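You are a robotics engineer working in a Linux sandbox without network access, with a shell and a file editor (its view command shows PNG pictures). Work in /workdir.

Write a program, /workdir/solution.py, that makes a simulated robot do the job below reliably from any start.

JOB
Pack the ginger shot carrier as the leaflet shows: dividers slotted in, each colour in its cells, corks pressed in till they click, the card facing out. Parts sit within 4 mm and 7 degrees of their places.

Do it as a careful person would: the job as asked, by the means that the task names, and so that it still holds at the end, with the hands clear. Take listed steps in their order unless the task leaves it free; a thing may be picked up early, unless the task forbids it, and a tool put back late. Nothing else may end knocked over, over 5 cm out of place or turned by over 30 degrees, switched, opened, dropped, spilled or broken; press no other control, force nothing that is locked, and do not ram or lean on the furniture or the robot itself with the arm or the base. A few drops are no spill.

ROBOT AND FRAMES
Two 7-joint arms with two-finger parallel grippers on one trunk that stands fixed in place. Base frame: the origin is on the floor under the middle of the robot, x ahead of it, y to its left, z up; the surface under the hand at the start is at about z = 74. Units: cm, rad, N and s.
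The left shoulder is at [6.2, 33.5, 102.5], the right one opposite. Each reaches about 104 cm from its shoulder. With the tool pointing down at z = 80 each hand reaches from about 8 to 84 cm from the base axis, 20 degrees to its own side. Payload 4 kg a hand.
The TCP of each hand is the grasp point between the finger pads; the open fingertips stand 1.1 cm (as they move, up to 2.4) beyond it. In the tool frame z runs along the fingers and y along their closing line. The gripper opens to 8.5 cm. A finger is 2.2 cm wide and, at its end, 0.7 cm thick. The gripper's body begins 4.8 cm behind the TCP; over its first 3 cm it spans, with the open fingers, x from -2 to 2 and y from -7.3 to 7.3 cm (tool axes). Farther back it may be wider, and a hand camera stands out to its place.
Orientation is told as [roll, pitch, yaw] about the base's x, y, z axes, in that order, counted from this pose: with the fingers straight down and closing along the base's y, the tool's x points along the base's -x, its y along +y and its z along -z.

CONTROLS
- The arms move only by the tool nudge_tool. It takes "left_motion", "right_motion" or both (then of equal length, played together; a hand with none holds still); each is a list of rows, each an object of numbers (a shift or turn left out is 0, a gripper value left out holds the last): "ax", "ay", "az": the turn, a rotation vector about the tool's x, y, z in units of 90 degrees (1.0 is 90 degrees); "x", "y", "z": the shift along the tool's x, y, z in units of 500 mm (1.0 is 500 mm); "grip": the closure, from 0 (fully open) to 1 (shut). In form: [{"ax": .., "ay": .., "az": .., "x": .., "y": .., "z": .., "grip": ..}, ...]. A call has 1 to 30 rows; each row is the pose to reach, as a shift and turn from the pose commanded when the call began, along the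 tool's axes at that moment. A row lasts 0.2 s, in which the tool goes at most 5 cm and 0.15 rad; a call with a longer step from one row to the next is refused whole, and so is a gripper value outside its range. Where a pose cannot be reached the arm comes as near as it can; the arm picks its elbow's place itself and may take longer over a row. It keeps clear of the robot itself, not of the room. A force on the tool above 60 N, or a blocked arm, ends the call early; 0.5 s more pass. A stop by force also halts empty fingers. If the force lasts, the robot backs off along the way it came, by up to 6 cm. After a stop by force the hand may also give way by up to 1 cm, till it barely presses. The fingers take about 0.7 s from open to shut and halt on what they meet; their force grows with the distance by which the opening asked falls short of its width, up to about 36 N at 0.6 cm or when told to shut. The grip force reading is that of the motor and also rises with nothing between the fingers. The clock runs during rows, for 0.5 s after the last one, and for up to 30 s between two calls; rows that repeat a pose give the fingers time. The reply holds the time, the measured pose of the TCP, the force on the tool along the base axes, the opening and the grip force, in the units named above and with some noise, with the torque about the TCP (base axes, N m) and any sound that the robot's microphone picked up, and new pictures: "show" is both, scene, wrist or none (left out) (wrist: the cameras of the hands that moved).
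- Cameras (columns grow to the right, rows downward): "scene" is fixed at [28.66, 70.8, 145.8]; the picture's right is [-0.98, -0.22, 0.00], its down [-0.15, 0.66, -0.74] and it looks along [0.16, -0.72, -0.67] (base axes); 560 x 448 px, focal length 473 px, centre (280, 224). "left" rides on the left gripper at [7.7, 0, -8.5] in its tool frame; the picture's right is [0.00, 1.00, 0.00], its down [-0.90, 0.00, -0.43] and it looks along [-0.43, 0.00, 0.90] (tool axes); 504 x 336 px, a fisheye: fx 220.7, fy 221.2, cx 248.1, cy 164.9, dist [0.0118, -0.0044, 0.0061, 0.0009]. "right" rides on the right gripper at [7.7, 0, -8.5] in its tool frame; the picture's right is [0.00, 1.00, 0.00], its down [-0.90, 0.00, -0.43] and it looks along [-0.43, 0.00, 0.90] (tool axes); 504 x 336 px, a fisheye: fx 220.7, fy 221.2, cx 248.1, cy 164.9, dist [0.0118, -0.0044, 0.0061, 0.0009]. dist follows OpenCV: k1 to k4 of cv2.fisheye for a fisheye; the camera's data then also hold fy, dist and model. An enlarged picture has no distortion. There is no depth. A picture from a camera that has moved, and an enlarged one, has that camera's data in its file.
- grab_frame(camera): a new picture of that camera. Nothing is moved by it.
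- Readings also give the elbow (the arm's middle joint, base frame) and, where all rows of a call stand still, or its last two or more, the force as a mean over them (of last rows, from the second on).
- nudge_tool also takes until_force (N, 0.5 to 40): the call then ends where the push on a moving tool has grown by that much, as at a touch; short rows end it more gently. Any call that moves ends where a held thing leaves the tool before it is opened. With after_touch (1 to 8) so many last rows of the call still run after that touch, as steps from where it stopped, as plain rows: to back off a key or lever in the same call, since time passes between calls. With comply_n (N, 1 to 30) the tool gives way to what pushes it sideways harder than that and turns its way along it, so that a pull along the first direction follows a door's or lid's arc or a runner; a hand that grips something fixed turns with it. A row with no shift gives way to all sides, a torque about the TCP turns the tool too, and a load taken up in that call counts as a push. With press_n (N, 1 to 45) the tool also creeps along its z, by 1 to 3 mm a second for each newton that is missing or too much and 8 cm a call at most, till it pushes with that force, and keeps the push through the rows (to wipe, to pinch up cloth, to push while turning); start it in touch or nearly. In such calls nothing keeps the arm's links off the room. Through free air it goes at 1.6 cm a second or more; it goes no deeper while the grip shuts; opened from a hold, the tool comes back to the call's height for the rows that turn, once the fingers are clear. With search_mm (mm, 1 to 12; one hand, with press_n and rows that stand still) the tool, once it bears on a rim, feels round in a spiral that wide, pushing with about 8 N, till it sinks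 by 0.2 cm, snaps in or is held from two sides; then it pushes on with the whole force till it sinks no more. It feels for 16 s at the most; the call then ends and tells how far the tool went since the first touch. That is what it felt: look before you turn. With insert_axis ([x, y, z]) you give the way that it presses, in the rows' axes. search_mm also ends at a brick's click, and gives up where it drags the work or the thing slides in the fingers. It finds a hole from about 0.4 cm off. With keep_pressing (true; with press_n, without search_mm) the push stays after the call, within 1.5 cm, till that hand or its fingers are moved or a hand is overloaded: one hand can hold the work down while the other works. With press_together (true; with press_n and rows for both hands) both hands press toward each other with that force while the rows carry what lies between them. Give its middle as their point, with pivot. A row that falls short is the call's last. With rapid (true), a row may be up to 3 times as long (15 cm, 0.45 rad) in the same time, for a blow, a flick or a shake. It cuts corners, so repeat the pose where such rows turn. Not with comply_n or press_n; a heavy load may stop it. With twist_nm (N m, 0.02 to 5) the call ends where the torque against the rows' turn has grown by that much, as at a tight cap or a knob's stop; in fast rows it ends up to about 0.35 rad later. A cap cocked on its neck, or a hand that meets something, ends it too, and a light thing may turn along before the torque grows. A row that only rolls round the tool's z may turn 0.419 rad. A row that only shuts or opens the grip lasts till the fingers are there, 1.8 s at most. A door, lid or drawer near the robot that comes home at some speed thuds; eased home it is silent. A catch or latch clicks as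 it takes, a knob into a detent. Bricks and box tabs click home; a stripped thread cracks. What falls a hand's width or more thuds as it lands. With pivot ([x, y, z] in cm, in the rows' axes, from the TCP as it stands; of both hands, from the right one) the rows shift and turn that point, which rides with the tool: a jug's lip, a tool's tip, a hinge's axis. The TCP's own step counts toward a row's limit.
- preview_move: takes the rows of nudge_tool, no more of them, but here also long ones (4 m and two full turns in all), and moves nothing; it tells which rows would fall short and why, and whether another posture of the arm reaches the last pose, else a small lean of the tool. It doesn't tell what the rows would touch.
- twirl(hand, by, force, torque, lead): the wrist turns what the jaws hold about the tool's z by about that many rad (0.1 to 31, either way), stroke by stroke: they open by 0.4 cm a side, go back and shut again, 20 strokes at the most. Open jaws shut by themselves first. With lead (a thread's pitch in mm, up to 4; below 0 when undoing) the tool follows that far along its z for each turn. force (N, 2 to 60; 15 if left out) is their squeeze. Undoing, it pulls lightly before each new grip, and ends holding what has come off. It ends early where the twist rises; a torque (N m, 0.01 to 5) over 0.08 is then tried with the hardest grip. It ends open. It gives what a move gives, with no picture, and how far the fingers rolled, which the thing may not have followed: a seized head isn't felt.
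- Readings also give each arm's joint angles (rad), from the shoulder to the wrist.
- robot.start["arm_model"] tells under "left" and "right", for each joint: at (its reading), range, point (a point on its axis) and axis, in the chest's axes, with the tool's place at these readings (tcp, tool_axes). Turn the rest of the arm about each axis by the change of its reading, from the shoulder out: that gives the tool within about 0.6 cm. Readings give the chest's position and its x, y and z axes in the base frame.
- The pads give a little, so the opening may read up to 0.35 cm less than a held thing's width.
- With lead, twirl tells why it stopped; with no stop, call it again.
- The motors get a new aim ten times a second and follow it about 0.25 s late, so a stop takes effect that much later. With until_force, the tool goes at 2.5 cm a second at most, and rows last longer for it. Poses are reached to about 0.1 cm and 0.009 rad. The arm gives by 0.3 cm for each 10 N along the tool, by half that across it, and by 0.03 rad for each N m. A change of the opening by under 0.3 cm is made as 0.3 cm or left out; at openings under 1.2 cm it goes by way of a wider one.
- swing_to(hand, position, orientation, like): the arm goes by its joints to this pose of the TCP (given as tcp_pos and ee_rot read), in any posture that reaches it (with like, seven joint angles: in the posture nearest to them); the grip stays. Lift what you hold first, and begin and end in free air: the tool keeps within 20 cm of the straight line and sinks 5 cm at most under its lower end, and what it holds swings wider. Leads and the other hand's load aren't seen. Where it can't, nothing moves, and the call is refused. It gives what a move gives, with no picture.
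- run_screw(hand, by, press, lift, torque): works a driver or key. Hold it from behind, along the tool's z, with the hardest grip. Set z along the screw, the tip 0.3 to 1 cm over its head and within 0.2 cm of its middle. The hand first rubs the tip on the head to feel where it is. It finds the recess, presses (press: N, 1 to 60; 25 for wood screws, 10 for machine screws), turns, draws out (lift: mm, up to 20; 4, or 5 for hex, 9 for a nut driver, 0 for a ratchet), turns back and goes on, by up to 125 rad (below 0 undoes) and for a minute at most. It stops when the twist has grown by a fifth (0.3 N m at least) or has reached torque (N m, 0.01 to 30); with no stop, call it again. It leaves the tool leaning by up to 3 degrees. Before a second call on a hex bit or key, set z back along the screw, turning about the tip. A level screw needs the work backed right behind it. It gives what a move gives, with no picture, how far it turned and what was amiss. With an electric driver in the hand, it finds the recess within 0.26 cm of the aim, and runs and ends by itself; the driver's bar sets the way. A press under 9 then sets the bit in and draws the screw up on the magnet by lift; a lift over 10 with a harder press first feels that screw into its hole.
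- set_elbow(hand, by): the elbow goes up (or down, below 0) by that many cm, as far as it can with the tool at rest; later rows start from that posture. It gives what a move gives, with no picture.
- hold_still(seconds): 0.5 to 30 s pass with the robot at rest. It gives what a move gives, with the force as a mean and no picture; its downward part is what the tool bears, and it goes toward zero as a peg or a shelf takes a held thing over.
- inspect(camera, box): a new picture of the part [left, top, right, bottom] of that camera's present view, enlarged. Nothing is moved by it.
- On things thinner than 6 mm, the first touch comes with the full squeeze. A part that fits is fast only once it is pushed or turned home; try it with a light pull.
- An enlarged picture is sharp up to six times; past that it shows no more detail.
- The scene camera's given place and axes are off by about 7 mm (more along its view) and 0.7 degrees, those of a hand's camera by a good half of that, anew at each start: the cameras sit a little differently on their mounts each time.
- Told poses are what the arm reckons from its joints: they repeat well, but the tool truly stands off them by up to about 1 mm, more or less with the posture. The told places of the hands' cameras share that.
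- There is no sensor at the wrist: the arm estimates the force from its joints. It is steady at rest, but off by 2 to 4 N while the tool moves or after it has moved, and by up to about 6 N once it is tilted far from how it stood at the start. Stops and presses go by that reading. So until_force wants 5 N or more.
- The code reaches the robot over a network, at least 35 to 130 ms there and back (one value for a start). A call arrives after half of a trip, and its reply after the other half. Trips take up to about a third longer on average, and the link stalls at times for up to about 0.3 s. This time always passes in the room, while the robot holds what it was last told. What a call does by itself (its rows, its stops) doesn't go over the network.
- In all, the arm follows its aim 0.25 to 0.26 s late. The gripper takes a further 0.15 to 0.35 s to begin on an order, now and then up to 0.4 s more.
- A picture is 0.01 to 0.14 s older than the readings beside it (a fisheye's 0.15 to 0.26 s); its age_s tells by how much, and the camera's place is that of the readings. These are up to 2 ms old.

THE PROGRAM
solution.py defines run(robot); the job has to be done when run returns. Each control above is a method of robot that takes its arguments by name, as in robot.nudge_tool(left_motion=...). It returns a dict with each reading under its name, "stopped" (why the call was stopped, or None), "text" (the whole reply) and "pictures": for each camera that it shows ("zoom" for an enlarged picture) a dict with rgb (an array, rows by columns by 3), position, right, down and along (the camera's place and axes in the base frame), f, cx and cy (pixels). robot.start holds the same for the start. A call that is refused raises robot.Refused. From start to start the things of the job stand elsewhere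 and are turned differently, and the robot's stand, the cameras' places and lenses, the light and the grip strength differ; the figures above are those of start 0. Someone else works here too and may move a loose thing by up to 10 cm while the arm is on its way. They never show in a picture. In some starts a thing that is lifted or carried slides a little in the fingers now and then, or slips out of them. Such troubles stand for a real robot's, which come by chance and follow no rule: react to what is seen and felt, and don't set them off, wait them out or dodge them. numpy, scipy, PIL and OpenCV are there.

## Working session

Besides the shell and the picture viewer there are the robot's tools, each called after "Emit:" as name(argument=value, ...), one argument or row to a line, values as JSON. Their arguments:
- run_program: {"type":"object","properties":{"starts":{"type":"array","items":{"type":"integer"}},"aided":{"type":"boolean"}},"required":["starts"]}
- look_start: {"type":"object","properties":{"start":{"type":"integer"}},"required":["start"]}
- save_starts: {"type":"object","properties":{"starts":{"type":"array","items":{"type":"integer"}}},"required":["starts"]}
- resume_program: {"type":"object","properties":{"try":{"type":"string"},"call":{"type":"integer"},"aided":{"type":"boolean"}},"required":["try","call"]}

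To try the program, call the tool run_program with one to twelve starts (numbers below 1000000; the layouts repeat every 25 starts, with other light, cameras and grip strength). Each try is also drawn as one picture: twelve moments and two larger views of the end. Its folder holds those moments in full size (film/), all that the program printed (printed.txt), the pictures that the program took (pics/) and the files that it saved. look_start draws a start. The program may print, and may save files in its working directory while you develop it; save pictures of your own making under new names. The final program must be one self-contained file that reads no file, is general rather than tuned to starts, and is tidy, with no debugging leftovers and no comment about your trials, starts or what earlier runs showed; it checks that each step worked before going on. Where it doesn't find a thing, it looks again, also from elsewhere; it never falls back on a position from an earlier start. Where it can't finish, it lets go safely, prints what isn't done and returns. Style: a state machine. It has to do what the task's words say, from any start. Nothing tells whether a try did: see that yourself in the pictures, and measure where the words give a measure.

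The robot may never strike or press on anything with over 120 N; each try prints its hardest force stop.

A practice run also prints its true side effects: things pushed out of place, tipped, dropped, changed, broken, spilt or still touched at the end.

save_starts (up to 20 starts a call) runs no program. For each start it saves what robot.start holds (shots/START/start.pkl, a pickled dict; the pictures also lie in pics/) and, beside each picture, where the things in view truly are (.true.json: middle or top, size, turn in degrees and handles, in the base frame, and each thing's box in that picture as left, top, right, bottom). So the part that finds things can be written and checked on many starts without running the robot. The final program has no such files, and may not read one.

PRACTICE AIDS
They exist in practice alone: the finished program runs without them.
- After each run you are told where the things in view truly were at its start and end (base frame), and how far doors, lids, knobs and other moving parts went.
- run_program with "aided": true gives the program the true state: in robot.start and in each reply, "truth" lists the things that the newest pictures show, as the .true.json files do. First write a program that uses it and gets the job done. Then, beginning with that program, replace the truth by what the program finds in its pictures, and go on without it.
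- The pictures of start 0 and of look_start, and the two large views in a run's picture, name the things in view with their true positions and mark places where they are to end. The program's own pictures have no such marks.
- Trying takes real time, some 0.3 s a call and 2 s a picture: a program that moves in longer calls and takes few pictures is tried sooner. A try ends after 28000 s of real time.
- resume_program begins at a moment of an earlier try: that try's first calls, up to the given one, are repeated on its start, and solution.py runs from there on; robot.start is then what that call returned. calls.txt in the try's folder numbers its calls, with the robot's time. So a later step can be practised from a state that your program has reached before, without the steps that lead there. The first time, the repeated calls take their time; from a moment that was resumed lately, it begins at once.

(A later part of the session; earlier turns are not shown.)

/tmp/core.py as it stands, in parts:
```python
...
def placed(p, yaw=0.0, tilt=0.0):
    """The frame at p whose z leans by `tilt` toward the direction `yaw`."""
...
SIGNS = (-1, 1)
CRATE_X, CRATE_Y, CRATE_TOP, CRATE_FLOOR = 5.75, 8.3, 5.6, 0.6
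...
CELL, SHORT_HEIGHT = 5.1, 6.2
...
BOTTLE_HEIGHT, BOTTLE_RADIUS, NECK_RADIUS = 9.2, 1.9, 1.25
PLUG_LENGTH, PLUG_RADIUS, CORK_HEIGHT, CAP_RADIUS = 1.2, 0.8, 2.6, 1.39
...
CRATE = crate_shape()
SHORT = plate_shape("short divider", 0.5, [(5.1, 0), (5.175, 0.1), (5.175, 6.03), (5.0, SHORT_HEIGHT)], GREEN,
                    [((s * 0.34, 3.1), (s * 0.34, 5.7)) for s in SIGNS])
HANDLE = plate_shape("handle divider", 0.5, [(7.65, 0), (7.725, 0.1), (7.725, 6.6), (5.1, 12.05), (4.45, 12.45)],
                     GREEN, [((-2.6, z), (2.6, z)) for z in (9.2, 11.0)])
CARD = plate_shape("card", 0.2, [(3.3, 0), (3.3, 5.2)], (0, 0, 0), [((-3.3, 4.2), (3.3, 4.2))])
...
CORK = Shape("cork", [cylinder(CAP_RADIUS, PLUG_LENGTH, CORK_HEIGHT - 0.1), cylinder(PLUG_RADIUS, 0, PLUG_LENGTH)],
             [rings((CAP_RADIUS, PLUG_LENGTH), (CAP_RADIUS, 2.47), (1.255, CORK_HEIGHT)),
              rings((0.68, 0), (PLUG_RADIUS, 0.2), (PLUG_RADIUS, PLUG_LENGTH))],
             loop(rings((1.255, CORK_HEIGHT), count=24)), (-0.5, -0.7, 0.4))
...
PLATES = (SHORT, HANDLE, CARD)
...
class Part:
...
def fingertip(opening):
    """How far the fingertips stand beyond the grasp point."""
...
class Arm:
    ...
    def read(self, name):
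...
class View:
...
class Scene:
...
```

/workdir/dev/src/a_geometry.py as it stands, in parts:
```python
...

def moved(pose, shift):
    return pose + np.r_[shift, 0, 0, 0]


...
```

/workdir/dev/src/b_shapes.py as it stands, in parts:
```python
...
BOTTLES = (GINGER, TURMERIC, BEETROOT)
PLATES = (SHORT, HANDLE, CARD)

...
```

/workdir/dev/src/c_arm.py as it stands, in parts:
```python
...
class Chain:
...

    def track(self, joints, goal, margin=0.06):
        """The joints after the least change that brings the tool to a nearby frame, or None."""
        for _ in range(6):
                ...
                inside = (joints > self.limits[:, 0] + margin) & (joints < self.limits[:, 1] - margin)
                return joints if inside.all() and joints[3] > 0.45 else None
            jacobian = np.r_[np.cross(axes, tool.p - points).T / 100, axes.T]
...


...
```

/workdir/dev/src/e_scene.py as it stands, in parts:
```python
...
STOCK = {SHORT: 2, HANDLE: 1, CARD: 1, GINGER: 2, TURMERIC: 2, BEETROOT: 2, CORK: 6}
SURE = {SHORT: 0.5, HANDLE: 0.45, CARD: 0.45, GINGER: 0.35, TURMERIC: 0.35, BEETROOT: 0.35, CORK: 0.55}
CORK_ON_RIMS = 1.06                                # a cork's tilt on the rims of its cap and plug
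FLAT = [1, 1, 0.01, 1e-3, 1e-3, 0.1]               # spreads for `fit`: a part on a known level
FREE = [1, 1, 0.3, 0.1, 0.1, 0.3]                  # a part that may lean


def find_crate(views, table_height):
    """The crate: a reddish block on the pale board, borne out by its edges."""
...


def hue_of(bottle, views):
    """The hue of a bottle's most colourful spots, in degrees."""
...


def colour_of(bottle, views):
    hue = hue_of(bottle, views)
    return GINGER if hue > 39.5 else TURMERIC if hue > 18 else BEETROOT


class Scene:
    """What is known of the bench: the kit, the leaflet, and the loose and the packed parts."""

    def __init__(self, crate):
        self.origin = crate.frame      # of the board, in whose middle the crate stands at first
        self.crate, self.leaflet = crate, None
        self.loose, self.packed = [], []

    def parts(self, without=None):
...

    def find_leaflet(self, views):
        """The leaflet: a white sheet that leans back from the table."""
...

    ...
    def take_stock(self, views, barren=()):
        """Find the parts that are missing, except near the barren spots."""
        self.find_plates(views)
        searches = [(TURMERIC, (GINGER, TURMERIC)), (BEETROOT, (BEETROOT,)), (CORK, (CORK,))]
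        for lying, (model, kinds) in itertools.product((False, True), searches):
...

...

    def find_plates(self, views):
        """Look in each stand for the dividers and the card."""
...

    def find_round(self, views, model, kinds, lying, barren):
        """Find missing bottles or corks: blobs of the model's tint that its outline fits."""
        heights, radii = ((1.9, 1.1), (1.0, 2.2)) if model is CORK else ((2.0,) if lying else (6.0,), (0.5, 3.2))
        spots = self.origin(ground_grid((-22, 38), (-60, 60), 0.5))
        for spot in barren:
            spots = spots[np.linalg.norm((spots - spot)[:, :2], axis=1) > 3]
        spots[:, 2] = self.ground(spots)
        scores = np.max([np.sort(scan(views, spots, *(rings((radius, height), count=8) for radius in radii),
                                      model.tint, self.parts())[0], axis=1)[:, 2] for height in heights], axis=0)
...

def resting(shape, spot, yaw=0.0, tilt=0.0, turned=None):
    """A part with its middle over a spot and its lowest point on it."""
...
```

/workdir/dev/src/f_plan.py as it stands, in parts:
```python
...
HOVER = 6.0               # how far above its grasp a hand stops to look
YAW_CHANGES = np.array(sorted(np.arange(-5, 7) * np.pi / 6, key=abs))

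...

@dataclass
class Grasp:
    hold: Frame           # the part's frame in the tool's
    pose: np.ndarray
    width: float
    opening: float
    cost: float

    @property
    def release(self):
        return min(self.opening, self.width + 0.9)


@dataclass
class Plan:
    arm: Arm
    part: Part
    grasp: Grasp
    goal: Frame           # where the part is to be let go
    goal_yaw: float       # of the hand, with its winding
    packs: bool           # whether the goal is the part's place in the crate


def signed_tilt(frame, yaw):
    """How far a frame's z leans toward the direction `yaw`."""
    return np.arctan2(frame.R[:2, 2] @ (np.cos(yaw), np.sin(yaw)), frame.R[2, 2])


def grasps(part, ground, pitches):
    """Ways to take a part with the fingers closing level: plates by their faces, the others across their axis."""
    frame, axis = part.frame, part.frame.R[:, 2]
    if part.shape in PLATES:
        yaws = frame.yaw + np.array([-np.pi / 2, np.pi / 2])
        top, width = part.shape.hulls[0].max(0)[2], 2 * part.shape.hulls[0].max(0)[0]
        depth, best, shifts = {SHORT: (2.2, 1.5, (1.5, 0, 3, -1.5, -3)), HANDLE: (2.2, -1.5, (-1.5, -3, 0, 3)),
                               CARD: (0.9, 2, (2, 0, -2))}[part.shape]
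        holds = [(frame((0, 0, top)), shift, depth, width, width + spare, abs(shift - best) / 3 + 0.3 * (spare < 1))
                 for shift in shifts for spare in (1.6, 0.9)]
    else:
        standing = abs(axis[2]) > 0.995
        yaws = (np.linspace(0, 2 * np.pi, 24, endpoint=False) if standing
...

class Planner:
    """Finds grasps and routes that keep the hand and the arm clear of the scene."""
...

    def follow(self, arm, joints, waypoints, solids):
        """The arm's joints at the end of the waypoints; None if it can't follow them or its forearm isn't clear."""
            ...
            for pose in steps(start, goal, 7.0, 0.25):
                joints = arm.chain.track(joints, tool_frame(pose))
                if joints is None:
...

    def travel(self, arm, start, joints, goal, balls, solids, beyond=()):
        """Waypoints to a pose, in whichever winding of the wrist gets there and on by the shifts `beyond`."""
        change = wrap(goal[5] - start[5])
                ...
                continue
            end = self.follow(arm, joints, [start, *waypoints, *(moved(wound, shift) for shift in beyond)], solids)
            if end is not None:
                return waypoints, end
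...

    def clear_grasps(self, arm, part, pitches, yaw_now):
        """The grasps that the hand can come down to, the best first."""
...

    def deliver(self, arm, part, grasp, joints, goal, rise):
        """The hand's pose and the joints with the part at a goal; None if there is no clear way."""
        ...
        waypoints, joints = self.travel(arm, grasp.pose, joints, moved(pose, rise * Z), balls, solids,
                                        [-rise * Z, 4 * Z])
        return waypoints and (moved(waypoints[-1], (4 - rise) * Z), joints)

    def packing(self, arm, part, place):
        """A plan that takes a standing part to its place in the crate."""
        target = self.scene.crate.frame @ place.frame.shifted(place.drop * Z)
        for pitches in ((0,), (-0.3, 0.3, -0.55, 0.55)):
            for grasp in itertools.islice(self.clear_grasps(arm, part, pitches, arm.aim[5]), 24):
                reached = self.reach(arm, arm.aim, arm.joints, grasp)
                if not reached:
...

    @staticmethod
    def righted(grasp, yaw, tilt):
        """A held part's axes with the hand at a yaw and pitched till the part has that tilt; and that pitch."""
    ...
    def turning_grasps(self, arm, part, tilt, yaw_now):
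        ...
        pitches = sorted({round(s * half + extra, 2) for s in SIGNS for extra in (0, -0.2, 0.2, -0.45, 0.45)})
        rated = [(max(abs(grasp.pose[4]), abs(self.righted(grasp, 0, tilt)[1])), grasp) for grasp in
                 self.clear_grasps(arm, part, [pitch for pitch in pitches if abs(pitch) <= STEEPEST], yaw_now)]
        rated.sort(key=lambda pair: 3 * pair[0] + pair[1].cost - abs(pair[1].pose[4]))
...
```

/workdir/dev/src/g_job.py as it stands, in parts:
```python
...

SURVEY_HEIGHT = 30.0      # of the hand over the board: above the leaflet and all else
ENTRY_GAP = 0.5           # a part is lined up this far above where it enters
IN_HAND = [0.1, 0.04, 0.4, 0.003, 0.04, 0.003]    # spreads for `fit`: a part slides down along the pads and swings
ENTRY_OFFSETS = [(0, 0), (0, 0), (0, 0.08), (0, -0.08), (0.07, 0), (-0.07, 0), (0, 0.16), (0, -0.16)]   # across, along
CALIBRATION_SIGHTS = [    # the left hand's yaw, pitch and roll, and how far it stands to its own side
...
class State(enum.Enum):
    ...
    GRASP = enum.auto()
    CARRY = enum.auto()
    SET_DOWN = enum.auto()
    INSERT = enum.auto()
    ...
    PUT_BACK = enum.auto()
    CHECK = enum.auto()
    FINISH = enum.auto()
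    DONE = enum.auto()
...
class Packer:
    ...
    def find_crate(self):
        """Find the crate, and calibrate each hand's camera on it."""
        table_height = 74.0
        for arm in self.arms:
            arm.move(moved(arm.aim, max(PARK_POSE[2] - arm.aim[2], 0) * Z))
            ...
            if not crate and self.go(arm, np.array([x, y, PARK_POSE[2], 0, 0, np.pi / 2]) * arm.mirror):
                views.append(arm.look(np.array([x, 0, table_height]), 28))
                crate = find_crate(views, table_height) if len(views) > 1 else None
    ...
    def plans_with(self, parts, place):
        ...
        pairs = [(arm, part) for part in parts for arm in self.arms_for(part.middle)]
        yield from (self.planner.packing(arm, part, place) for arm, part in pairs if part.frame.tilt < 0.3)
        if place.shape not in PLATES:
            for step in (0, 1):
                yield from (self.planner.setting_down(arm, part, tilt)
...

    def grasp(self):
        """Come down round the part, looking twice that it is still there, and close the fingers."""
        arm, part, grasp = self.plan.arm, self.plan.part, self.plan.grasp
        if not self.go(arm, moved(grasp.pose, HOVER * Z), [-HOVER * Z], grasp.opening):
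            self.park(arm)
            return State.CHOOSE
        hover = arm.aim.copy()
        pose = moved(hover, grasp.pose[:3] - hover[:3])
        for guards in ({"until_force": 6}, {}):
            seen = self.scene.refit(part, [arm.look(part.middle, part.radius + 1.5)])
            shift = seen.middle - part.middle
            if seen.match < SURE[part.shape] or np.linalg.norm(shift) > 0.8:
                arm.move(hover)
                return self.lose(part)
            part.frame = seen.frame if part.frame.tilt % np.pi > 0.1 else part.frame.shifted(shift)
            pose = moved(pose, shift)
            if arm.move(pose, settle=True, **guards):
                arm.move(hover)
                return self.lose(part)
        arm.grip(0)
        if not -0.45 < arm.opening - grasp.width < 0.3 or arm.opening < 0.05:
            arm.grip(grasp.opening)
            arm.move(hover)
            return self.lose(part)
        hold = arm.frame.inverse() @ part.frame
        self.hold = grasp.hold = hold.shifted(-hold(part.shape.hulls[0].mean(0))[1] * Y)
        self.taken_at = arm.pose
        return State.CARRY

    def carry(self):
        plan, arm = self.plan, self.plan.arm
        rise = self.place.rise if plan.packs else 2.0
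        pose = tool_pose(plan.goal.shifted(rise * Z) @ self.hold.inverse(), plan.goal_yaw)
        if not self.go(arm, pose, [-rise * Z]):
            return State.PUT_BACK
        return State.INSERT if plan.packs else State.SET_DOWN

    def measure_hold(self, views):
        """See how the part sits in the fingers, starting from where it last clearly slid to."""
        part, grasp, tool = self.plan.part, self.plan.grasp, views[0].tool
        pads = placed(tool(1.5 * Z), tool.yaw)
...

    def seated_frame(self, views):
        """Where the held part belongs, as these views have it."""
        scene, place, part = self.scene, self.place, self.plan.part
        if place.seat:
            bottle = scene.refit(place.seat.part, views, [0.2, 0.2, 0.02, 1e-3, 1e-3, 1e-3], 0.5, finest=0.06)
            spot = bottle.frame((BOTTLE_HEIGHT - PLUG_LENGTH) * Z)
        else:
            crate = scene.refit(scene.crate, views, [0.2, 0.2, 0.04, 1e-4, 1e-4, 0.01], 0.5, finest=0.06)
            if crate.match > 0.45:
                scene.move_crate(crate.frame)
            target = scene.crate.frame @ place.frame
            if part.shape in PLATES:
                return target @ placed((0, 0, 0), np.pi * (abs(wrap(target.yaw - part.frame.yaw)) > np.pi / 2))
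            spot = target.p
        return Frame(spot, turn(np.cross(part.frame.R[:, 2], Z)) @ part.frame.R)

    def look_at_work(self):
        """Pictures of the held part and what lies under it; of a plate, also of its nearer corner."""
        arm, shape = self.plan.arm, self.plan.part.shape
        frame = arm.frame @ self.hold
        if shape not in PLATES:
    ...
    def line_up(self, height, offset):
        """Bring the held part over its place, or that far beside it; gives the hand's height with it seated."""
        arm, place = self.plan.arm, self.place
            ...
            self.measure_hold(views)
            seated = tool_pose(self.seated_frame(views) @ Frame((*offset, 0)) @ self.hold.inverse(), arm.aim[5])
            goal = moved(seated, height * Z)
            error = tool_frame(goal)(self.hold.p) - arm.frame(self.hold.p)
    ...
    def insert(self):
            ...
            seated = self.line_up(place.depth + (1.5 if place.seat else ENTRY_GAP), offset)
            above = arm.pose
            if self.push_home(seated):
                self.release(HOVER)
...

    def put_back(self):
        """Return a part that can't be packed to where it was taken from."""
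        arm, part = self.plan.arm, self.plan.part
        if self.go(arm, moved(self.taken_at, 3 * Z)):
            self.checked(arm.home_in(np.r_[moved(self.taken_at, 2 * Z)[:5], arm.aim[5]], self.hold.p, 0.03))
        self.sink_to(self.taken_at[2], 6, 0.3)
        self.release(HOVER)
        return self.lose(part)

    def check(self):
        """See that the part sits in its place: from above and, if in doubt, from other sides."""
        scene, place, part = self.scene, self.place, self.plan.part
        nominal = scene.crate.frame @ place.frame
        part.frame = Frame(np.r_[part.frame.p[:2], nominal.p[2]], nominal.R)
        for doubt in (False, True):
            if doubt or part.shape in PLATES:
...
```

```bash
cd /workdir; python3 - <<'E'
import re,glob,numpy as np
b=[]
for f in glob.glob('/workdir/runs/02[01]*/log.txt')+glob.glob('/workdir/runs/019*[62]/log.txt'):
    k=-1;st=''
    for l in open(f):
        m=re.match(r'== choose->GRASP.*?\[(\d+)\]',l)
        if m:k=int(m[1])
        if l.startswith('=='): st=l.split()[1]
        m=re.match(r'\s+fit#(\d+) (ging|turm|beet)\[.*? m([\d.]+) \|err\[(.*?)\].* d\[(.*?)\]',l)
        if m and 9<=k<15 and st=='carry->INSERT': b.append((float(m[3]),*map(float,m[4].split()),*map(float,m[5].split()),k,f[14:25],m[1],m[2]))
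b.sort()
print(np.percentile([x[0] for x in b],[0,5,25,50,75,100]))
for x in b[:4]: print(x)
E
cd dev; python3 - <<'E'
from ed import *
# ---- geometry
sub('a_geometry.py','''def moved(pose, shift):
    return pose + np.r_[shift, 0, 0, 0]''','''def moved(pose, change):
    """A pose after a shift, or after a change of all its six numbers."""
    return pose + np.pad(change, (0, 6 - len(change)))''')
# ---- arm
sub('c_arm.py','def track(self, joints, goal, margin=0.06):','def track(self, joints, goal, margin):')
sub('c_arm.py','''        """The joints after the least change that brings the tool to a nearby frame, or None."""''','''        """The joints after the least change that brings the tool to a nearby frame; None near their limits."""''')
sub('c_arm.py',"joints[3] > 0.45 else None","joints[3] > 0.4 + margin else None")
# ---- planning
between('f_plan.py','@dataclass\nclass Grasp','class Planner:','''@dataclass
class Grasp:
    hold: Frame           # the part's frame in the tool's
    pose: np.ndarray
    way_in: np.ndarray    # the shift from where the hand stops to look to the pose
    width: float
    opening: float
    cost: float

    @property
    def release(self):
        return min(self.opening, self.width + 0.9)


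@dataclass
class Plan:
    arm: Arm
    part: Part
    grasp: Grasp
    goal: Frame = None        # where the part is to be let go; None if the other hand is to take it
    goal_yaw: float = 0.0     # of the hand, with its winding
    packs: bool = False       # whether the goal is the part's place in the crate


def signed_tilt(frame, yaw):
    """How far a frame's z leans toward the direction `yaw`."""
    return np.arctan2(frame.R[:2, 2] @ (np.cos(yaw), np.sin(yaw)), frame.R[2, 2])


def round_grasps(part, ground, pitches):
    """Ways to take a bottle or a cork across its axis, with the fingers closing level."""
    axis = part.frame.R[:, 2]
    if abs(axis[2]) > 0.995:
        yaws, variants = np.linspace(0, 2 * np.pi, 24, endpoint=False), [(0, 0), (0.5, 0), (-0.5, 0)]
    else:
        yaws, variants = np.arctan2(axis[1], axis[0]) + np.array([0, np.pi]), [(0, 0), (0, 0.35), (0, 0.6)]
    if part.shape is CORK:
        height, depth, width = 1.9, 0.65, 2 * CAP_RADIUS
    elif axis[2] > 0.9:
        height, depth, width = *((8.8, 0.7) if any(pitches) else (8.5, 0.9)), 2 * NECK_RADIUS
    else:
        height, depth, width = 4.2, 0.9, 2 * BOTTLE_RADIUS
    contact = part.frame(height * Z)
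    for yaw, pitch, spare, (shift, less) in itertools.product(yaws, pitches, SPARE_OPENINGS, variants):
        pose = np.r_[contact + shift * turn(yaw * Z)[:, 0], 0, pitch, yaw]
        pose[:3] += (depth - less - fingertip(width)) * tool_frame(pose).R[:, 2]
        lowest = contact[2] - (depth - less) * np.cos(pitch) - 1.1 * abs(np.sin(pitch))
        pose[2] += max(0, ground + 0.22 - lowest)
        yield Grasp(tool_frame(pose).inverse() @ part.frame, pose, -HOVER * Z, width, width + spare,
                    abs(pitch) + 0.3 * (spare < 1) + 2 * (less + abs(shift)))


def face_grasps(part, pitches):
    """Ways to take a plate by its faces, from its top."""
    half_width, _, top = part.shape.hulls[0].max(0)
    depth, shifts = FACE_GRIPS[part.shape]
    for side, pitch, shift, spare in itertools.product(SIGNS, pitches, shifts, SPARE_OPENINGS):
        tool = tool_frame(np.array([0, side * shift, top, 0, pitch, side * np.pi / 2]))
        tool = tool @ Frame((depth - fingertip(2 * half_width)) * Z)
        yield Grasp(tool.inverse(), tool_pose(part.frame @ tool), -HOVER * part.frame.R[:, 2], 2 * half_width,
                    2 * half_width + spare, abs(pitch) + 0.3 * (spare < 1) + abs(shift - shifts[0]) / 3)


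def edge_grasps(part, arm):
    """Ways to pinch a lying divider by two of its edges, so that its top is up once the arm presents it."""
    low, high, aside = EDGE_GRIPS[part.shape]
    closing = arm.mirror[1] * part.frame.R[:, 2]
    down = unit(closing[2] * closing - Z)
    for side, depth in itertools.product(SIGNS, np.arange(-0.1, 0.7, 0.05)):
        tool = Frame(part.frame((0, side * aside, (low + high) / 2)) + (depth - fingertip(high - low)) * down,
                     np.c_[np.cross(closing, down), closing, down])
        yield Grasp(tool.inverse() @ part.frame, tool_pose(tool), HOVER * down, high - low, high - low + 1.1,
                    -10 * depth)


''')
sub('f_plan.py','''YAW_CHANGES =''','''PLANNING_MARGIN = 0.18    # from the joints' limits: the real elbow may go elsewhere than foreseen
SPARE_OPENINGS = (1.6, 0.9)
FACE_GRIPS = {            # how deep a plate is taken, and how far from its middle: the best first
    SHORT: (2.2, (1.5, 0, 3, -1.5, -3)), HANDLE: (2.2, (-1.5, -3, 0, 3)), CARD: (0.9, (2, 0, -2))}
EDGE_GRIPS = {            # the heights of the two edges that are pinched, and how far from the middle
    SHORT: (0, SHORT_HEIGHT, 3.9), HANDLE: (11.0, 12.45, 1.5)}
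HAND_OVER_POSE = np.array([48.0, 22.0, 100.0, 0.0, 0.0, np.pi])     # of the left hand, before it presents a divider
PRESENTING = np.array([0.0, -20.4, 0.0, np.pi / 2, 0.0, 0.0])
YAW_CHANGES =''')
sub('f_plan.py','def follow(self, arm, joints, waypoints, solids):','def follow(self, arm, joints, waypoints, solids, margin):')
sub('f_plan.py','arm.chain.track(joints, tool_frame(pose))','arm.chain.track(joints, tool_frame(pose), margin)')
sub('f_plan.py','balls, solids, beyond=()):','balls, solids, beyond=(), margin=0.05):')
sub('f_plan.py','''            end = self.follow(arm, joints, [start, *waypoints, *(moved(wound, shift) for shift in beyond)], solids)
''','''            onward = [moved(wound, change) for change in beyond]
            end = self.follow(arm, joints, [start, *waypoints, *onward], solids, margin)
''')
sub('f_plan.py','gets there and on by the shifts `beyond`','gets there and on by the changes `beyond`')
between('f_plan.py','    def clear_grasps','    def deliver','''    def grasps(self, part, pitches):
        if part.shape in PLATES:
            return face_grasps(part, pitches)
        return round_grasps(part, float(self.scene.ground(part.middle)), pitches)

    def clear_grasps(self, arm, part, grasps, yaw_now):
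        """Those of the grasps that the hand can come down to, the best first and no two alike."""
        solids = [solid for solid in self.solids(arm, part) if solid.distance(part.middle[None])[0] < 45]
        rated, given = [], []
        for grasp in grasps:
            balls = hand_balls(grasp.opening)
            if grasp.width > 5:      # wide fingers reach farther as they close
                balls = np.vstack([balls, hand_balls(grasp.width)])
            gap = clearance(balls, [grasp.pose], solids, 1.5)
            if gap > 0.12 and -tool_frame(grasp.pose).R[2, 2] > np.cos(STEEPEST + 0.01):
                grasp.cost += 0.4 * (1.5 - gap) ** 2 + 0.05 * abs(wrap(grasp.pose[5] - yaw_now))
                rated.append(grasp)
        for grasp in sorted(rated, key=lambda grasp: grasp.cost):
            if any((np.abs(grasp.pose - pose) < np.repeat([1.2, 0.01], 3)).all() for pose in given):
                continue
            way_in = [moved(grasp.pose, -share * grasp.way_in) for share in np.arange(0.15, 2.3, 0.25)]
            if clearance(hand_balls(grasp.opening), way_in, solids, 0.2) > 0.12:
                given.append(grasp.pose)
                yield grasp

    def reach(self, arm, start, joints, grasp):
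        """The grasp as the wrist winds to it, and the joints there; None if it is out of reach."""
        waypoints, joints = self.travel(arm, start, joints, moved(grasp.pose, -grasp.way_in), hand_balls(grasp.opening),
                                        self.solids(arm), [grasp.way_in], PLANNING_MARGIN)
        return waypoints and (replace(grasp, pose=np.r_[grasp.pose[:5], waypoints[-1][5]]), joints)

''')
sub('f_plan.py','[-rise * Z, 4 * Z])','[-rise * Z, 4 * Z], PLANNING_MARGIN)')
sub('f_plan.py','''    def packing(self, arm, part, place):
        """A plan that takes a standing part to its place in the crate."""''','''    def packing(self, arm, part, place, giver=None):
        """A plan that takes a standing part to its place in the crate, maybe out of a giver's hand."""''')
sub('f_plan.py','''            for grasp in itertools.islice(self.clear_grasps(arm, part, pitches, arm.aim[5]), 24):
''','''            grasps = [grasp for grasp in self.grasps(part, pitches)
                      if not giver or abs(giver.frame.inverse()(grasp.pose[:3])[0]) > 4.2]
            for grasp in itertools.islice(self.clear_grasps(arm, part, grasps, arm.aim[5]), 24):
''')
sub('f_plan.py','''    @staticmethod
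    def righted''','''    def handing_over(self, arm, part):
        """A plan that pinches a lying divider and presents it to the other hand."""
        for grasp in self.clear_grasps(arm, part, edge_grasps(part, arm), arm.aim[5]):
            if reached := self.reach(arm, arm.aim, arm.joints, grasp):
                grasp, joints = reached
                balls = np.vstack([hand_balls(grasp.width), held_balls(part.shape, grasp.hold)])
                if self.travel(arm, grasp.pose, joints, HAND_OVER_POSE * arm.mirror, balls, self.solids(arm, part),
                               [PRESENTING * arm.mirror], PLANNING_MARGIN)[0]:
                    return Plan(arm, part, grasp)
        return None

    @staticmethod
    def righted''')
sub('f_plan.py','''        rated = [(max(abs(grasp.pose[4]), abs(self.righted(grasp, 0, tilt)[1])), grasp) for grasp in
                 self.clear_grasps(arm, part, [pitch for pitch in pitches if abs(pitch) <= STEEPEST], yaw_now)]''','''        grasps = self.grasps(part, [pitch for pitch in pitches if abs(pitch) <= STEEPEST])
        rated = [(max(abs(grasp.pose[4]), abs(self.righted(grasp, 0, tilt)[1])), grasp)
                 for grasp in self.clear_grasps(arm, part, grasps, yaw_now)]''')
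# ---- job
sub('g_job.py','''    CARRY = enum.auto()
''','''    HAND_OVER = enum.auto()
    CARRY = enum.auto()
''')
sub('g_job.py','''        yield from (self.planner.packing(arm, part, place) for arm, part in pairs if part.frame.tilt < 0.3)
        if place.shape not in PLATES:
''','''        leaning = STEEPEST if place.shape in PLATES else 0.3
        yield from (self.planner.packing(arm, part, place) for arm, part in pairs if part.frame.tilt < leaning)
        if place.shape in EDGE_GRIPS:
            yield from (self.planner.handing_over(arm, part) for arm, part in pairs if part.frame.tilt > 0.6)
        elif place.shape is not CARD:
''')
between('g_job.py','    def grasp(self):','    def carry','''    def grasp(self):
        plan = self.plan
        if not self.approach():
            self.park(plan.arm)
            return State.CHOOSE
        if not self.take():
            return self.lose(plan.part)
        return State.CARRY if plan.goal else State.HAND_OVER

    def approach(self):
        grasp = self.plan.grasp
        return self.go(self.plan.arm, moved(grasp.pose, -grasp.way_in), [grasp.way_in], grasp.opening)

    def take(self):
        """Come down round the part, looking twice that it is still there, and close; says whether it is held."""
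        arm, part, grasp = self.plan.arm, self.plan.part, self.plan.grasp
        hover = arm.aim.copy()
        pose = np.r_[grasp.pose[:3], hover[3:]]
        for guards in ({"until_force": 6}, {}):
            seen = self.scene.refit(part, [arm.look(part.middle, part.radius + 1.5)])
            shift = seen.middle - part.middle
            pose = moved(pose, shift)
            if seen.match < SURE[part.shape] or np.linalg.norm(shift) > 0.8 or arm.move(pose, settle=True, **guards):
                arm.move(hover)
                return False
            part.frame = seen.frame if part.frame.tilt % np.pi > 0.1 else part.frame.shifted(shift)
        arm.grip(0)
        if not -0.45 < arm.opening - grasp.width < 0.3 or arm.opening < 0.05:
            arm.grip(grasp.opening)
            arm.move(hover)
            return False
        # The fingers centre what they close on.
        hold, middle = arm.frame.inverse() @ part.frame, part.shape.hulls[0].mean(0)
        self.hold = grasp.hold = hold.shifted((grasp.hold(middle) - hold(middle))[1] * Y)
        self.taken_at = arm.pose
        return True

    def hand_over(self):
        """Hold a pinched divider upright in the air, and take it by its faces with the other hand."""
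        pinch, giver, part = self.plan, self.plan.arm, self.plan.part
        taker = next(arm for arm in self.arms if arm is not giver)
        if not self.go(giver, HAND_OVER_POSE * giver.mirror, [PRESENTING * giver.mirror]):
            return State.PUT_BACK
        waiting = giver.aim
        if not self.checked(giver.move(moved(waiting, PRESENTING * giver.mirror), stride=3.5, settle=True)):
            part.frame = giver.frame @ self.hold
            view = giver.look(part.middle, part.radius + 1.5)
            part.frame = self.scene.refit(part, [view], PINCHED, about=view.tool).frame
            pinched = self.hold, self.taken_at
            self.plan, self.hold, self.busy = self.planner.packing(taker, part, self.place, giver), None, taker
            if self.plan and self.approach() and self.take():
                giver.grip(pinch.grasp.opening)
                giver.move(moved(giver.aim, -HOVER * giver.frame.R[:, 2]), waiting)
                self.park(giver)
                self.taken_at, self.busy = None, taker
                return State.CARRY
            self.park(taker)
            self.plan, (self.hold, self.taken_at), self.busy = pinch, pinched, giver
        self.checked(giver.move(waiting, stride=3.5))
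        return State.PUT_BACK

''')
sub('g_job.py','''ENTRY_OFFSETS =''','''PINCHED = [0.3, 0.03, 0.15, 0.02, 0.1, 0.003]     # the same for a divider that is held by its edges
ENTRY_OFFSETS =''')
E
grep -n "track(" *.py | grep -v base0
```

```text
[0.41   0.4315 0.52   0.615  0.66   0.75  ]
(0.41, -0.02, -0.0, -0.12, 0.15, 0.03, 0.01, 12, '020_start4/', '405', 'turm')
(0.42, 0.0, 0.02, -0.13, 0.17, 0.06, 0.01, 12, '020_start4/', '407', 'turm')
(0.42, 0.01, 0.03, -0.05, -0.07, 0.06, 0.01, 13, '021_start18', '425', 'beet')
(0.43, -0.01, 0.04, -0.05, -0.08, 0.08, 0.01, 13, '021_start18', '421', 'beet')
collect.py:9:            q=a.chain.track(q,tool_frame(p))
mock.py:23:            q=s.ch[h].track(s.q[h],f,0); s.t+=.2
mock.py:30:        for p in m.steps(m.tool_pose(f0,orientation[2]),np.r_[position,orientation]): q=s.ch[hand].track(q,m.tool_frame(p))
why.py:8:    def track(s,j,g,margin=.06):
```

```bash
cd /workdir/dev; python3 - <<'E'
from ed import *
sub('g_job.py','''        taker = next(arm for arm in self.arms if arm is not giver)
''','''        taker = next(arm for arm in self.arms if arm is not giver)
        stood_up = placed(np.r_[part.middle[:2], part.lowest], part.frame.yaw)
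''')
sub('g_job.py','''self.taken_at, self.busy = None, taker''','''self.taken_at, self.busy = tool_pose(stood_up @ self.hold.inverse()), taker''')
s=open('src/g_job.py').read().replace('taken_at','way_back'); open('src/g_job.py','w').write(s)
sub('g_job.py',"self.way_back = None      # the hand's pose when it took that part","self.way_back = None      # the hand's pose that returns that part to where it was")
between('e_scene.py','def hue_of','class Scene','''def colour_of(bottle, views):
    """The kind of bottle that its most colourful spots tell, or None if they are too dull."""
    points = bottle.frame(rings((0.6, 5.0), (0.6, 6.0), (0.6, 7.0), count=6))
    samples = np.vstack([view.sample(view.project(points)[None], 1.5)[0][view.shows(points)] for view in views])
    samples = samples[np.argsort(np.ptp(samples, axis=1))[len(samples) // 2:]]
    if len(samples) < 3 or np.median(np.ptp(samples, axis=1)) < 0.35:
        return None
    red, green, blue = np.exp(samples.T)
    hue = np.degrees(np.median(np.arctan2(np.sqrt(3) * (green - blue), 2 * red - green - blue)))
    return GINGER if hue > 39.5 else TURMERIC if hue > 18 else BEETROOT


''')
sub('e_scene.py','''        self.find_plates(views)
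''','''        self.find_in_stands(views)
        if any(self.missing(shape) > 0 for shape in DIVIDERS):
            self.find_fallen(views, barren)
''')
sub('e_scene.py','def find_plates(self','def find_in_stands(self')
sub('b_shapes.py','PLATES = (SHORT, HANDLE, CARD)','DIVIDERS = (SHORT, HANDLE)\nPLATES = (*DIVIDERS, CARD)')
sub('g_job.py','if place.shape in EDGE_GRIPS:','if place.shape in DIVIDERS:')
sub('e_scene.py','''    def find_round(self''','''    def table_spots(self, step, barren):
        """A grid over the table and the board, without the surroundings of the barren spots."""
        spots = self.origin(ground_grid((-22, 38), (-60, 60), step))
        for spot in barren:
            spots = spots[np.linalg.norm((spots - spot)[:, :2], axis=1) > 3]
        spots[:, 2] = self.ground(spots)
        return spots

    def find_fallen(self, views, barren):
        """Find missing dividers that lie or lean anywhere: green blobs that their outline fits."""
        spots = self.table_spots(1.0, ())
        scores = scan(views, spots, *(rings((radius, 1.5), count=8) for radius in (1.5, 11)), GREEN, self.parts())[0]
        scores = scores.mean(1)
        for blob in itertools.islice(peaks(spots, scores, 0.1, 12), 3):
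            spot = spots[(scores > scores[blob] / 2) & (np.linalg.norm(spots - spots[blob], axis=1) < 12)].mean(0)
            near = self.views_of(resting(SHORT, spot, tilt=np.pi / 2), views)
            if len(near) < 2 or any(np.linalg.norm((spot - other)[:2]) < 3 for other in barren):
                continue
            guesses = [resting(shape, spot, yaw, tilt) for shape in DIVIDERS if self.missing(shape) > 0
                       for yaw in np.arange(12) * np.pi / 6 for tilt in (np.pi / 2, 0.9, 0.2)]
            fits = sorted((self.refit(guess, near[:3], LOOSE, 2.5, finest=0.4) for guess in guesses),
                          key=lambda part: -part.evidence)
            # A short divider's top differs from its foot only by the notch.
            fits = [self.refit(guess, near, FREE, 0.4) for part in fits[:3] for guess in (part, upside_down(part))]
            best = max(fits, key=lambda part: part.evidence, default=None)
            if best and best.match > SURE[best.shape] and self.is_free(best):
                best.studied = False
                self.loose.append(best)

    def find_round(self''')
sub('e_scene.py','''        spots = self.origin(ground_grid((-22, 38), (-60, 60), 0.5))
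        for spot in barren:
            spots = spots[np.linalg.norm((spots - spot)[:, :2], axis=1) > 3]
        spots[:, 2] = self.ground(spots)
        scores = np.max''','''        spots = self.table_spots(0.5, barren)
        scores = np.max''')
sub('e_scene.py','''FREE = [''','''LOOSE = [2, 2, 1, 0.25, 0.25, 0.4]                 # a part of which little is known
FREE = [''')
sub('e_scene.py','''def resting(''','''def upside_down(plate):
    height = plate.shape.hulls[0].max(0)[2]
    return replace(plate, frame=plate.frame @ Frame(height * Z, turn(np.pi * X)))


def resting(''')
E
sed -i 's/s.ch\[hand\].track(q,m.tool_frame(p))/s.ch[hand].track(q,m.tool_frame(p),0)/' mock.py
cat > fallen.py <<'E'
"""fallen.py run snap first last : detect with the views first<n<=last"""
from data import *
import time
m=core()
d='/workdir/runs/'+sys.argv[1]
arms,V,fits,crate=replay(m,d)
class R: pass
P=unsnap(m,d+f'/snap{sys.argv[2]}.pkl',R()); S=P.scene
S.loose=[p for p in S.loose if p.shape not in m.DIVIDERS]
vs=[v for n,v in V.items() if int(sys.argv[3])<n<=int(sys.argv[4])]
t=time.process_time(); S.find_in_stands(vs); S.find_fallen(vs,()); print(len(vs),time.process_time()-t)
F=[p for p in S.loose if p.shape in m.DIVIDERS]
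for p in F: print(p.shape.name,p.frame(p.shape.hulls[0].max(0)[2]/2*m.Z),p.frame.R[:,2],p.frame.R[:,0],p.match,p.lowest)
for v in vs:
  for t in (v.truth['things'] if isinstance(v.truth,dict) else v.truth or []):
    if 'divider' in t['name']: print(t['name'],t['centre'],t['yaw'],t['tilt'],end='; ')
  print(); break
if F: show([overlay(m,v,F,crop=F[-1]) for v in S.views_of(F[-1],vs)],'a',4,400)
E
./P fallen.py 021_start23 150 158 164;./P fallen.py 021_start23 150 164 195;./P fallen.py 021_start23 150 195 223; ./P fallen.py 021_start23 150 223 254
```

```text
3 2.3383675100000003
handle divider [55.687 32.011 76.563] [-1.     0.006  0.004] [-0.004 -0.008 -1.   ] 0.6636020241594485 76.22710842420553
short divider [48.0, 8.6, 78.7] 179.0 0; short divider [47.9, 3.5, 78.7] 0.0 0; handle divider [55.7, 32.1, 76.6] -90.0 90; 
20 2.7452073859999997
handle divider [55.655 31.996 76.459] [-1.     0.013  0.006] [-0.006 -0.019 -1.   ] 0.7724683699599921 76.02638620240499
short divider [48.0, 8.6, 78.7] 179.0 0; short divider [47.9, 3.5, 78.7] 0.0 0; handle divider [55.7, 32.1, 76.6] -90.0 90; 
18 2.8912520799999997
handle divider [55.717 31.99  76.488] [-1.     0.007  0.001] [-0.001  0.006 -1.   ] 0.8003992708751871 76.1902897884729
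short divider [48.0, 8.6, 78.7] 179.0 0; short divider [47.9, 3.5, 78.7] 0.0 0; handle divider [55.7, 32.1, 76.6] -90.0 90; 
20 2.9546369649999997
handle divider [55.667 31.91  76.416] [-1.     0.006  0.011] [-0.011  0.012 -1.   ] 0.6823251501543262 76.0094838687641
short divider [48.0, 8.6, 78.7] 179.0 0; short divider [47.9, 3.5, 78.7] 0.0 0; handle divider [55.7, 32.1, 76.6] -90.0 90; 
```

```bash
cd /workdir/dev; python3 - <<'E'
from ed import *
between('e_scene.py','def find_crate','def colour_of','''def crate_guesses(views, board_height):
    """Frames at which a reddish block of the crate's size stands on the pale board, the likeliest first."""
    spots = ground_grid((28, 72), (-30, 30), 1.0) + board_height * Z
    sides = np.array([(a, b, 0) for a in (-1, 0, 1) for b in (-1, 0, 1) if a or b])
    inner, outer = sides * (CRATE_X - 1.5, CRATE_Y - 1.5, 0) + 3 * Z, sides * (CRATE_X + 3, CRATE_Y + 3, 0) + 3 * Z
    guesses = []
    for yaw in np.linspace(-0.6, 0.6, 13):
        spin = turn(yaw * Z)
        scores = scan(views, spots, inner @ spin.T, outer @ spin.T, (1, -1, -0.3))[0].clip(max=0.25).mean(1)
        guesses += [(scores[i], placed(spots[i], yaw)) for i in itertools.islice(peaks(spots, scores, 0.03, 3), 2)]
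    return [frame for _, frame in sorted(guesses, key=lambda guess: -guess[0])[:8]]


def find_crate(views, board_height):
    """The empty crate, if its edges bear out one of the guesses."""
    fits = [fit(Part(CRATE, frame), views, [2, 2, 1, 1e-4, 1e-4, 0.2], 2.0, finest=0.4)
            for frame in crate_guesses(views, board_height)]
    return max((part for part in fits if part.match > 0.5), key=lambda part: part.match, default=None)


''')
sub('e_scene.py','''    def find_leaflet''','''    def follow_crate(self, views):
        """Find the crate anew, with what is packed in it, in case it has been moved."""
        kept, fits = self.crate.frame, []
        for frame in [kept, *crate_guesses(views, self.origin.p[2])]:
            self.move_crate(frame)
            for reach in (2.0, 0.5):
                seen = self.refit(self.crate, views, [2, 2, 0.1, 1e-4, 1e-4, 0.2], reach, finest=reach / 5)
                self.move_crate(seen.frame)
            fits.append(seen)
        best = max(fits, key=lambda part: part.match)
        self.move_crate(best.frame if best.match > SURE[CRATE] else kept)

    def find_leaflet''')
sub('e_scene.py','BEETROOT: 0.35, CORK: 0.55}','BEETROOT: 0.35, CORK: 0.55, CRATE: 0.45}')
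sub('e_scene.py','''                best.studied = False
                self.loose.append(best)''','''                best.frame = best.frame.shifted(max(self.ground(best.middle) - best.lowest, 0) * Z)
                self.loose.append(replace(best, studied=False))''')
sub('f_plan.py','np.arange(-0.1, 0.7, 0.05)','np.arange(-0.15, 0.7, 0.05)')
sub('g_job.py','''        table_height = 74.0
''','')
sub('g_job.py','np.array([x, 0, table_height])','np.array([x, 0, BOARD_HEIGHT])')
sub('g_job.py','find_crate(views, table_height)','find_crate(views, BOARD_HEIGHT)')
sub('g_job.py','SURVEY_HEIGHT =','BOARD_HEIGHT = 75.0       # roughly; the crate tells it exactly\nSURVEY_HEIGHT =')
between('g_job.py','    def seated_frame','    def look_at_work','''    def seated_frame(self, views):
        """Where the held part belongs, as these views have it; None if they don't show the crate where it was."""
        scene, place, part = self.scene, self.place, self.plan.part
        if place.seat:
            bottle = scene.refit(place.seat.part, views, [0.2, 0.2, 0.02, 1e-3, 1e-3, 1e-3], 0.5, finest=0.06)
            if bottle.match < SURE[bottle.shape] - 0.1:
                return None
            spot = bottle.frame((BOTTLE_HEIGHT - PLUG_LENGTH) * Z)
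        else:
            crate = scene.refit(scene.crate, views, [0.2, 0.2, 0.04, 1e-4, 1e-4, 0.01], 0.5, finest=0.06)
            if crate.match < SURE[CRATE]:
                return None
            scene.move_crate(crate.frame)
            target = scene.crate.frame @ place.frame
            if part.shape in PLATES:
                return target @ placed((0, 0, 0), np.pi * (abs(wrap(target.yaw - part.frame.yaw)) > np.pi / 2))
            spot = target.p
        return Frame(spot, turn(np.cross(part.frame.R[:, 2], Z)) @ part.frame.R)

''')
sub('g_job.py','''        """Bring the held part over its place, or that far beside it; gives the hand's height with it seated."""''','''        """Bring the held part over its place, or that far beside it.

        Gives the hand's height with the part seated, or None if the place isn't seen.
        """''')
sub('g_job.py','''            seated = tool_pose(self.seated_frame(views) @ Frame((*offset, 0)) @ self.hold.inverse(), arm.aim[5])
''','''            target = self.seated_frame(views)
            if not target:
                return None
            seated = tool_pose(target @ Frame((*offset, 0)) @ self.hold.inverse(), arm.aim[5])
''')
sub('g_job.py','''            above = arm.pose
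            if self.push_home''','''            if seated is None:
                break
            above = arm.pose
            if self.push_home''')
between('g_job.py','    def put_back','    def check(','''    def put_back(self):
        """Return a part that can't be packed to where it was taken from."""
        arm, part = self.plan.arm, self.plan.part
        if self.go(arm, moved(self.way_back, 3 * Z)):
            self.checked(arm.home_in(np.r_[moved(self.way_back, 2 * Z)[:5], arm.aim[5]], self.hold.p, 0.03))
        self.sink_to(self.way_back[2], 6, 0.3)
        self.release(HOVER)
        self.lose(part)
        return State.FOLLOW_CRATE

    def follow_crate(self):
        self.scene.follow_crate(self.look_round(self.scene.crate.middle, 19, 34))
        return State.SEARCH

''')
sub('g_job.py','''    CHECK = enum.auto()
''','''    FOLLOW_CRATE = enum.auto()
    CHECK = enum.auto()
''')
E
cat > /tmp/s.py <<'E'
from data import *
import time
m=core()
d='/workdir/runs/021_start1'
arms,V,fits,crate=replay(m,d)
class R: pass
snaps=sorted(int(f.split('snap')[1][:-4]) for f in glob.glob(d+'/snap*.pkl'))
for k in (3,-1):
  P=unsnap(m,d+f'/snap{snaps[k]}.pkl',R()); S=P.scene
  vs=[v for n,v in V.items() if v.tag=='check' and n<=snaps[k]][-3:]
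  f0=S.crate.frame; S.move_crate(m.placed(f0.p+[6,-5,0],.2))
  t=time.process_time(); S.follow_crate(vs); print(len(S.packed),f0.p,f0.yaw,S.crate.frame.p,S.crate.frame.yaw,time.process_time()-t)
E
./P /tmp/s.py; (./P mock.py 0 1 2 3 4 5 6 7 8 9 10 11 12 > /tmp/m1.txt 2>&1 &  ./P mock.py 13 14 15 16 17 18 19 20 21 22 23 24 > /tmp/m2.txt 2>&1; wait); cat /tmp/m1.txt /tmp/m2.txt | cut -c1-230
```

```text
3 [48.    -4.021 74.871] 0.0009058732187008919 [54.    -9.021 74.871] 0.19999998843429304 1.870044767
16 [48.035 -3.958 74.871] 0.00041913228277663285 [47.952 -9.303 74.871] 0.001144861744542441 2.2838887209999994
0 t596 short0 swings2 Lsh Lsh Lha Rgi Lgi Rtu Rtu Lbep-0.3 Rbe Rcop0.3 Rco Rco (rcop0.8) (rcop0.6) Rco (rcop-0.8) (rcop-0.8) Rco (rco) (rcop-0.6) Rco Rca
1 t530 short0 swings2 Lsh Lsh Lha Rgi Lgi Rtu (rtu) (rtup-0.8) Rtu Lbe Rbe Rco Rco Rco Rco Rco Rco Rca
2 t504 short0 swings3 Lsh Lsh Lha Lgi Lgi Rtu Rtu Lbe Rbe Rco Rco Rcop0.3 Rcop-0.3 Rco (rcop0.5) Rco Rca
3 t516 short0 swings2 Lsh Lsh Lha Rgi Lgi Ltu Rtu Rbe Lbe Rco Rco Rco Rco Rco (rcop0.2) (rcop-0.6) Rco Rca
4 t524 short0 swings3 Lsh Lsh Lha Lgi (lgi) (lgip-0.8) Lgi Rtu Rtu Lbe Rbe Rco Rco Rco Rco Rco Rco Rca
5 t607 short0 swings4 Lsh Lsh Lha Rgi Lgi Rtu (rtup0.8) Rtu Lbe Rbe Rco Lco Rco Rco (rcop-0.8) (rcop-0.8) Rco (rco) (rcop-0.6) Rco Rca
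6 t594 short0 swings3 Lsh Lsh Lha Lgi Lgi Rtu (rco)[9s] (rtu) (rtup-0.6) Rtu Rbe Lbe Rco Rco Rco Rco (rcop0.8) (rcop0.8) Rco (rcop0.5) Rco Rca
7 t548 short0 swings2 Lsh Lsh Lha Lgi Lgi Rtu Rtu Lbe Rbe Rco Rco Rco (rcop0.8) (rcop0.8) Rco (rco) (rcop-0.6) Rco FAIL cork FAIL cork FAIL cork
8 t552 short0 swings3 Lsh Lsh Lha Lgi Lgi Ltu (rtu) (ltup0.8) Ltu Rbe Rbep-0.3 Rco Rco Rco Rco Rco (rcop-0.3) Rco Rca
9 t518 short0 swings2 Lsh Lsh Lha Lgi Lgi Ltu Rtu Lbe (rbe) (rbep0.8) Rbe Rco Rco Rco Rcop-0.3 Rco Rco Rca
10 t614 short0 swings2 Lsh Lsh Lha Lgi Rgi Rtu (rtup0.2) (rtup0.6) Rtu Rbe (lbe) (lbep0.6) Lbe Rco Rco Rco Rco Rco (rcop-0.8) (rcop-0.6) Rco Rcap0.3
11 t509 short0 swings3 Lsh Lsh Lha Lgi Lgip-0.3 Rtu Rtu Lbe Rbep-0.3 Rco Rco Rco Rco Rco (rcop-0.3) Rco Rca
12 t505 short0 swings2 Lsh Lsh Lha Lgi Rgi Rtu Rtu Rbe Lbe Rco Rco Rcop0.3 Rco Rcop0.3 Rco Rca
13 t532 short0 swings2 Lsh Lsh Lha Lgi Lgi Rtu Rtu Rbe Rbe Rco Rco Rco Rco Rco (rcop0.8) (rcop0.8) Rco Rca
14 t512 short0 swings2 Lsh Lsh Lha Rgi Lgi Rtu Rtu Lbe Rbe Rco Rco Rco Rco Rco (rcop0.5) Rco Rcap0.3
15 t562 short0 swings3 Lsh Lsh Lha Lgi Rgi Rtu Rtu Lbe Rbep-0.3 Rco Rco Rco Rco (rcop-0.8) (rcop-0.8) Rco (rcop-0.8) (rcop-0.8) Rco Rca
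16 t542 short0 swings3 Lsh Lsh Lha Rgi Lgi Rtup-0.3 Rtu Lbe Rbe Rco Lco Rco Rcop-0.3 Rco (rcop0.8) (rcop-0.8) Rco Rca
17 t484 short0 swings2 Lsh Lsh Lha Lgi Lgi Rtu Rtu Rbe Rbe Rco Rco Rco Rco Rco Rco Rca
18 t528 short0 swings3 Lsh Lsh Lha Rgi Lgi Rtu Rtu Lbe (rbep0.8) Rbe Rco Rco Rco Rco Rco Rco Rcap0.3
19 t557 short0 swings2 Lsh Lsh Lha Rgi Lgip-0.3 Rtu (rtup0.8) Rtu Rbe Lbe Rco Rcop-0.3 Rco Rcop-0.3 Rco Rco Rca
20 t526 short2 swings3 Lsh Lsh Lha Lgi Lgip-0.3 Rtu Rtup-0.3 Lbe (rbep0.8) Lbe Rco Rco Rco Rco Rco Rco Rca
21 t527 short0 swings2 Lsh Lsh Lha Rgi Lgi Ltu Rtu Rbe[44s] Lbe Rco Rco Rco Rco Rco (rcop0.3) Rco Rca
22 t503 short0 swings2 Lsh Lsh Lha Lgi Rgi Rtu Rtu Lbe Rbe Rco Rco Rco Rco Rco (rcop0.5) Rco Rcap0.3
23 t521 short0 swings3 Lsh Lsh Lha Lgi Rgip-0.3 Ltu Rtu Rbe Rbe Rco Rco Rco Rco Rco (rcop0.3) (rcop-0.6) Rco Rca
24 t521 short0 swings2 Lsh Lsh Lha Rgi Lgi Rtu Rtup-0.3 Rbe Rbe Rcop0.3 Rco Rco Rco Rco Rco Rca
```

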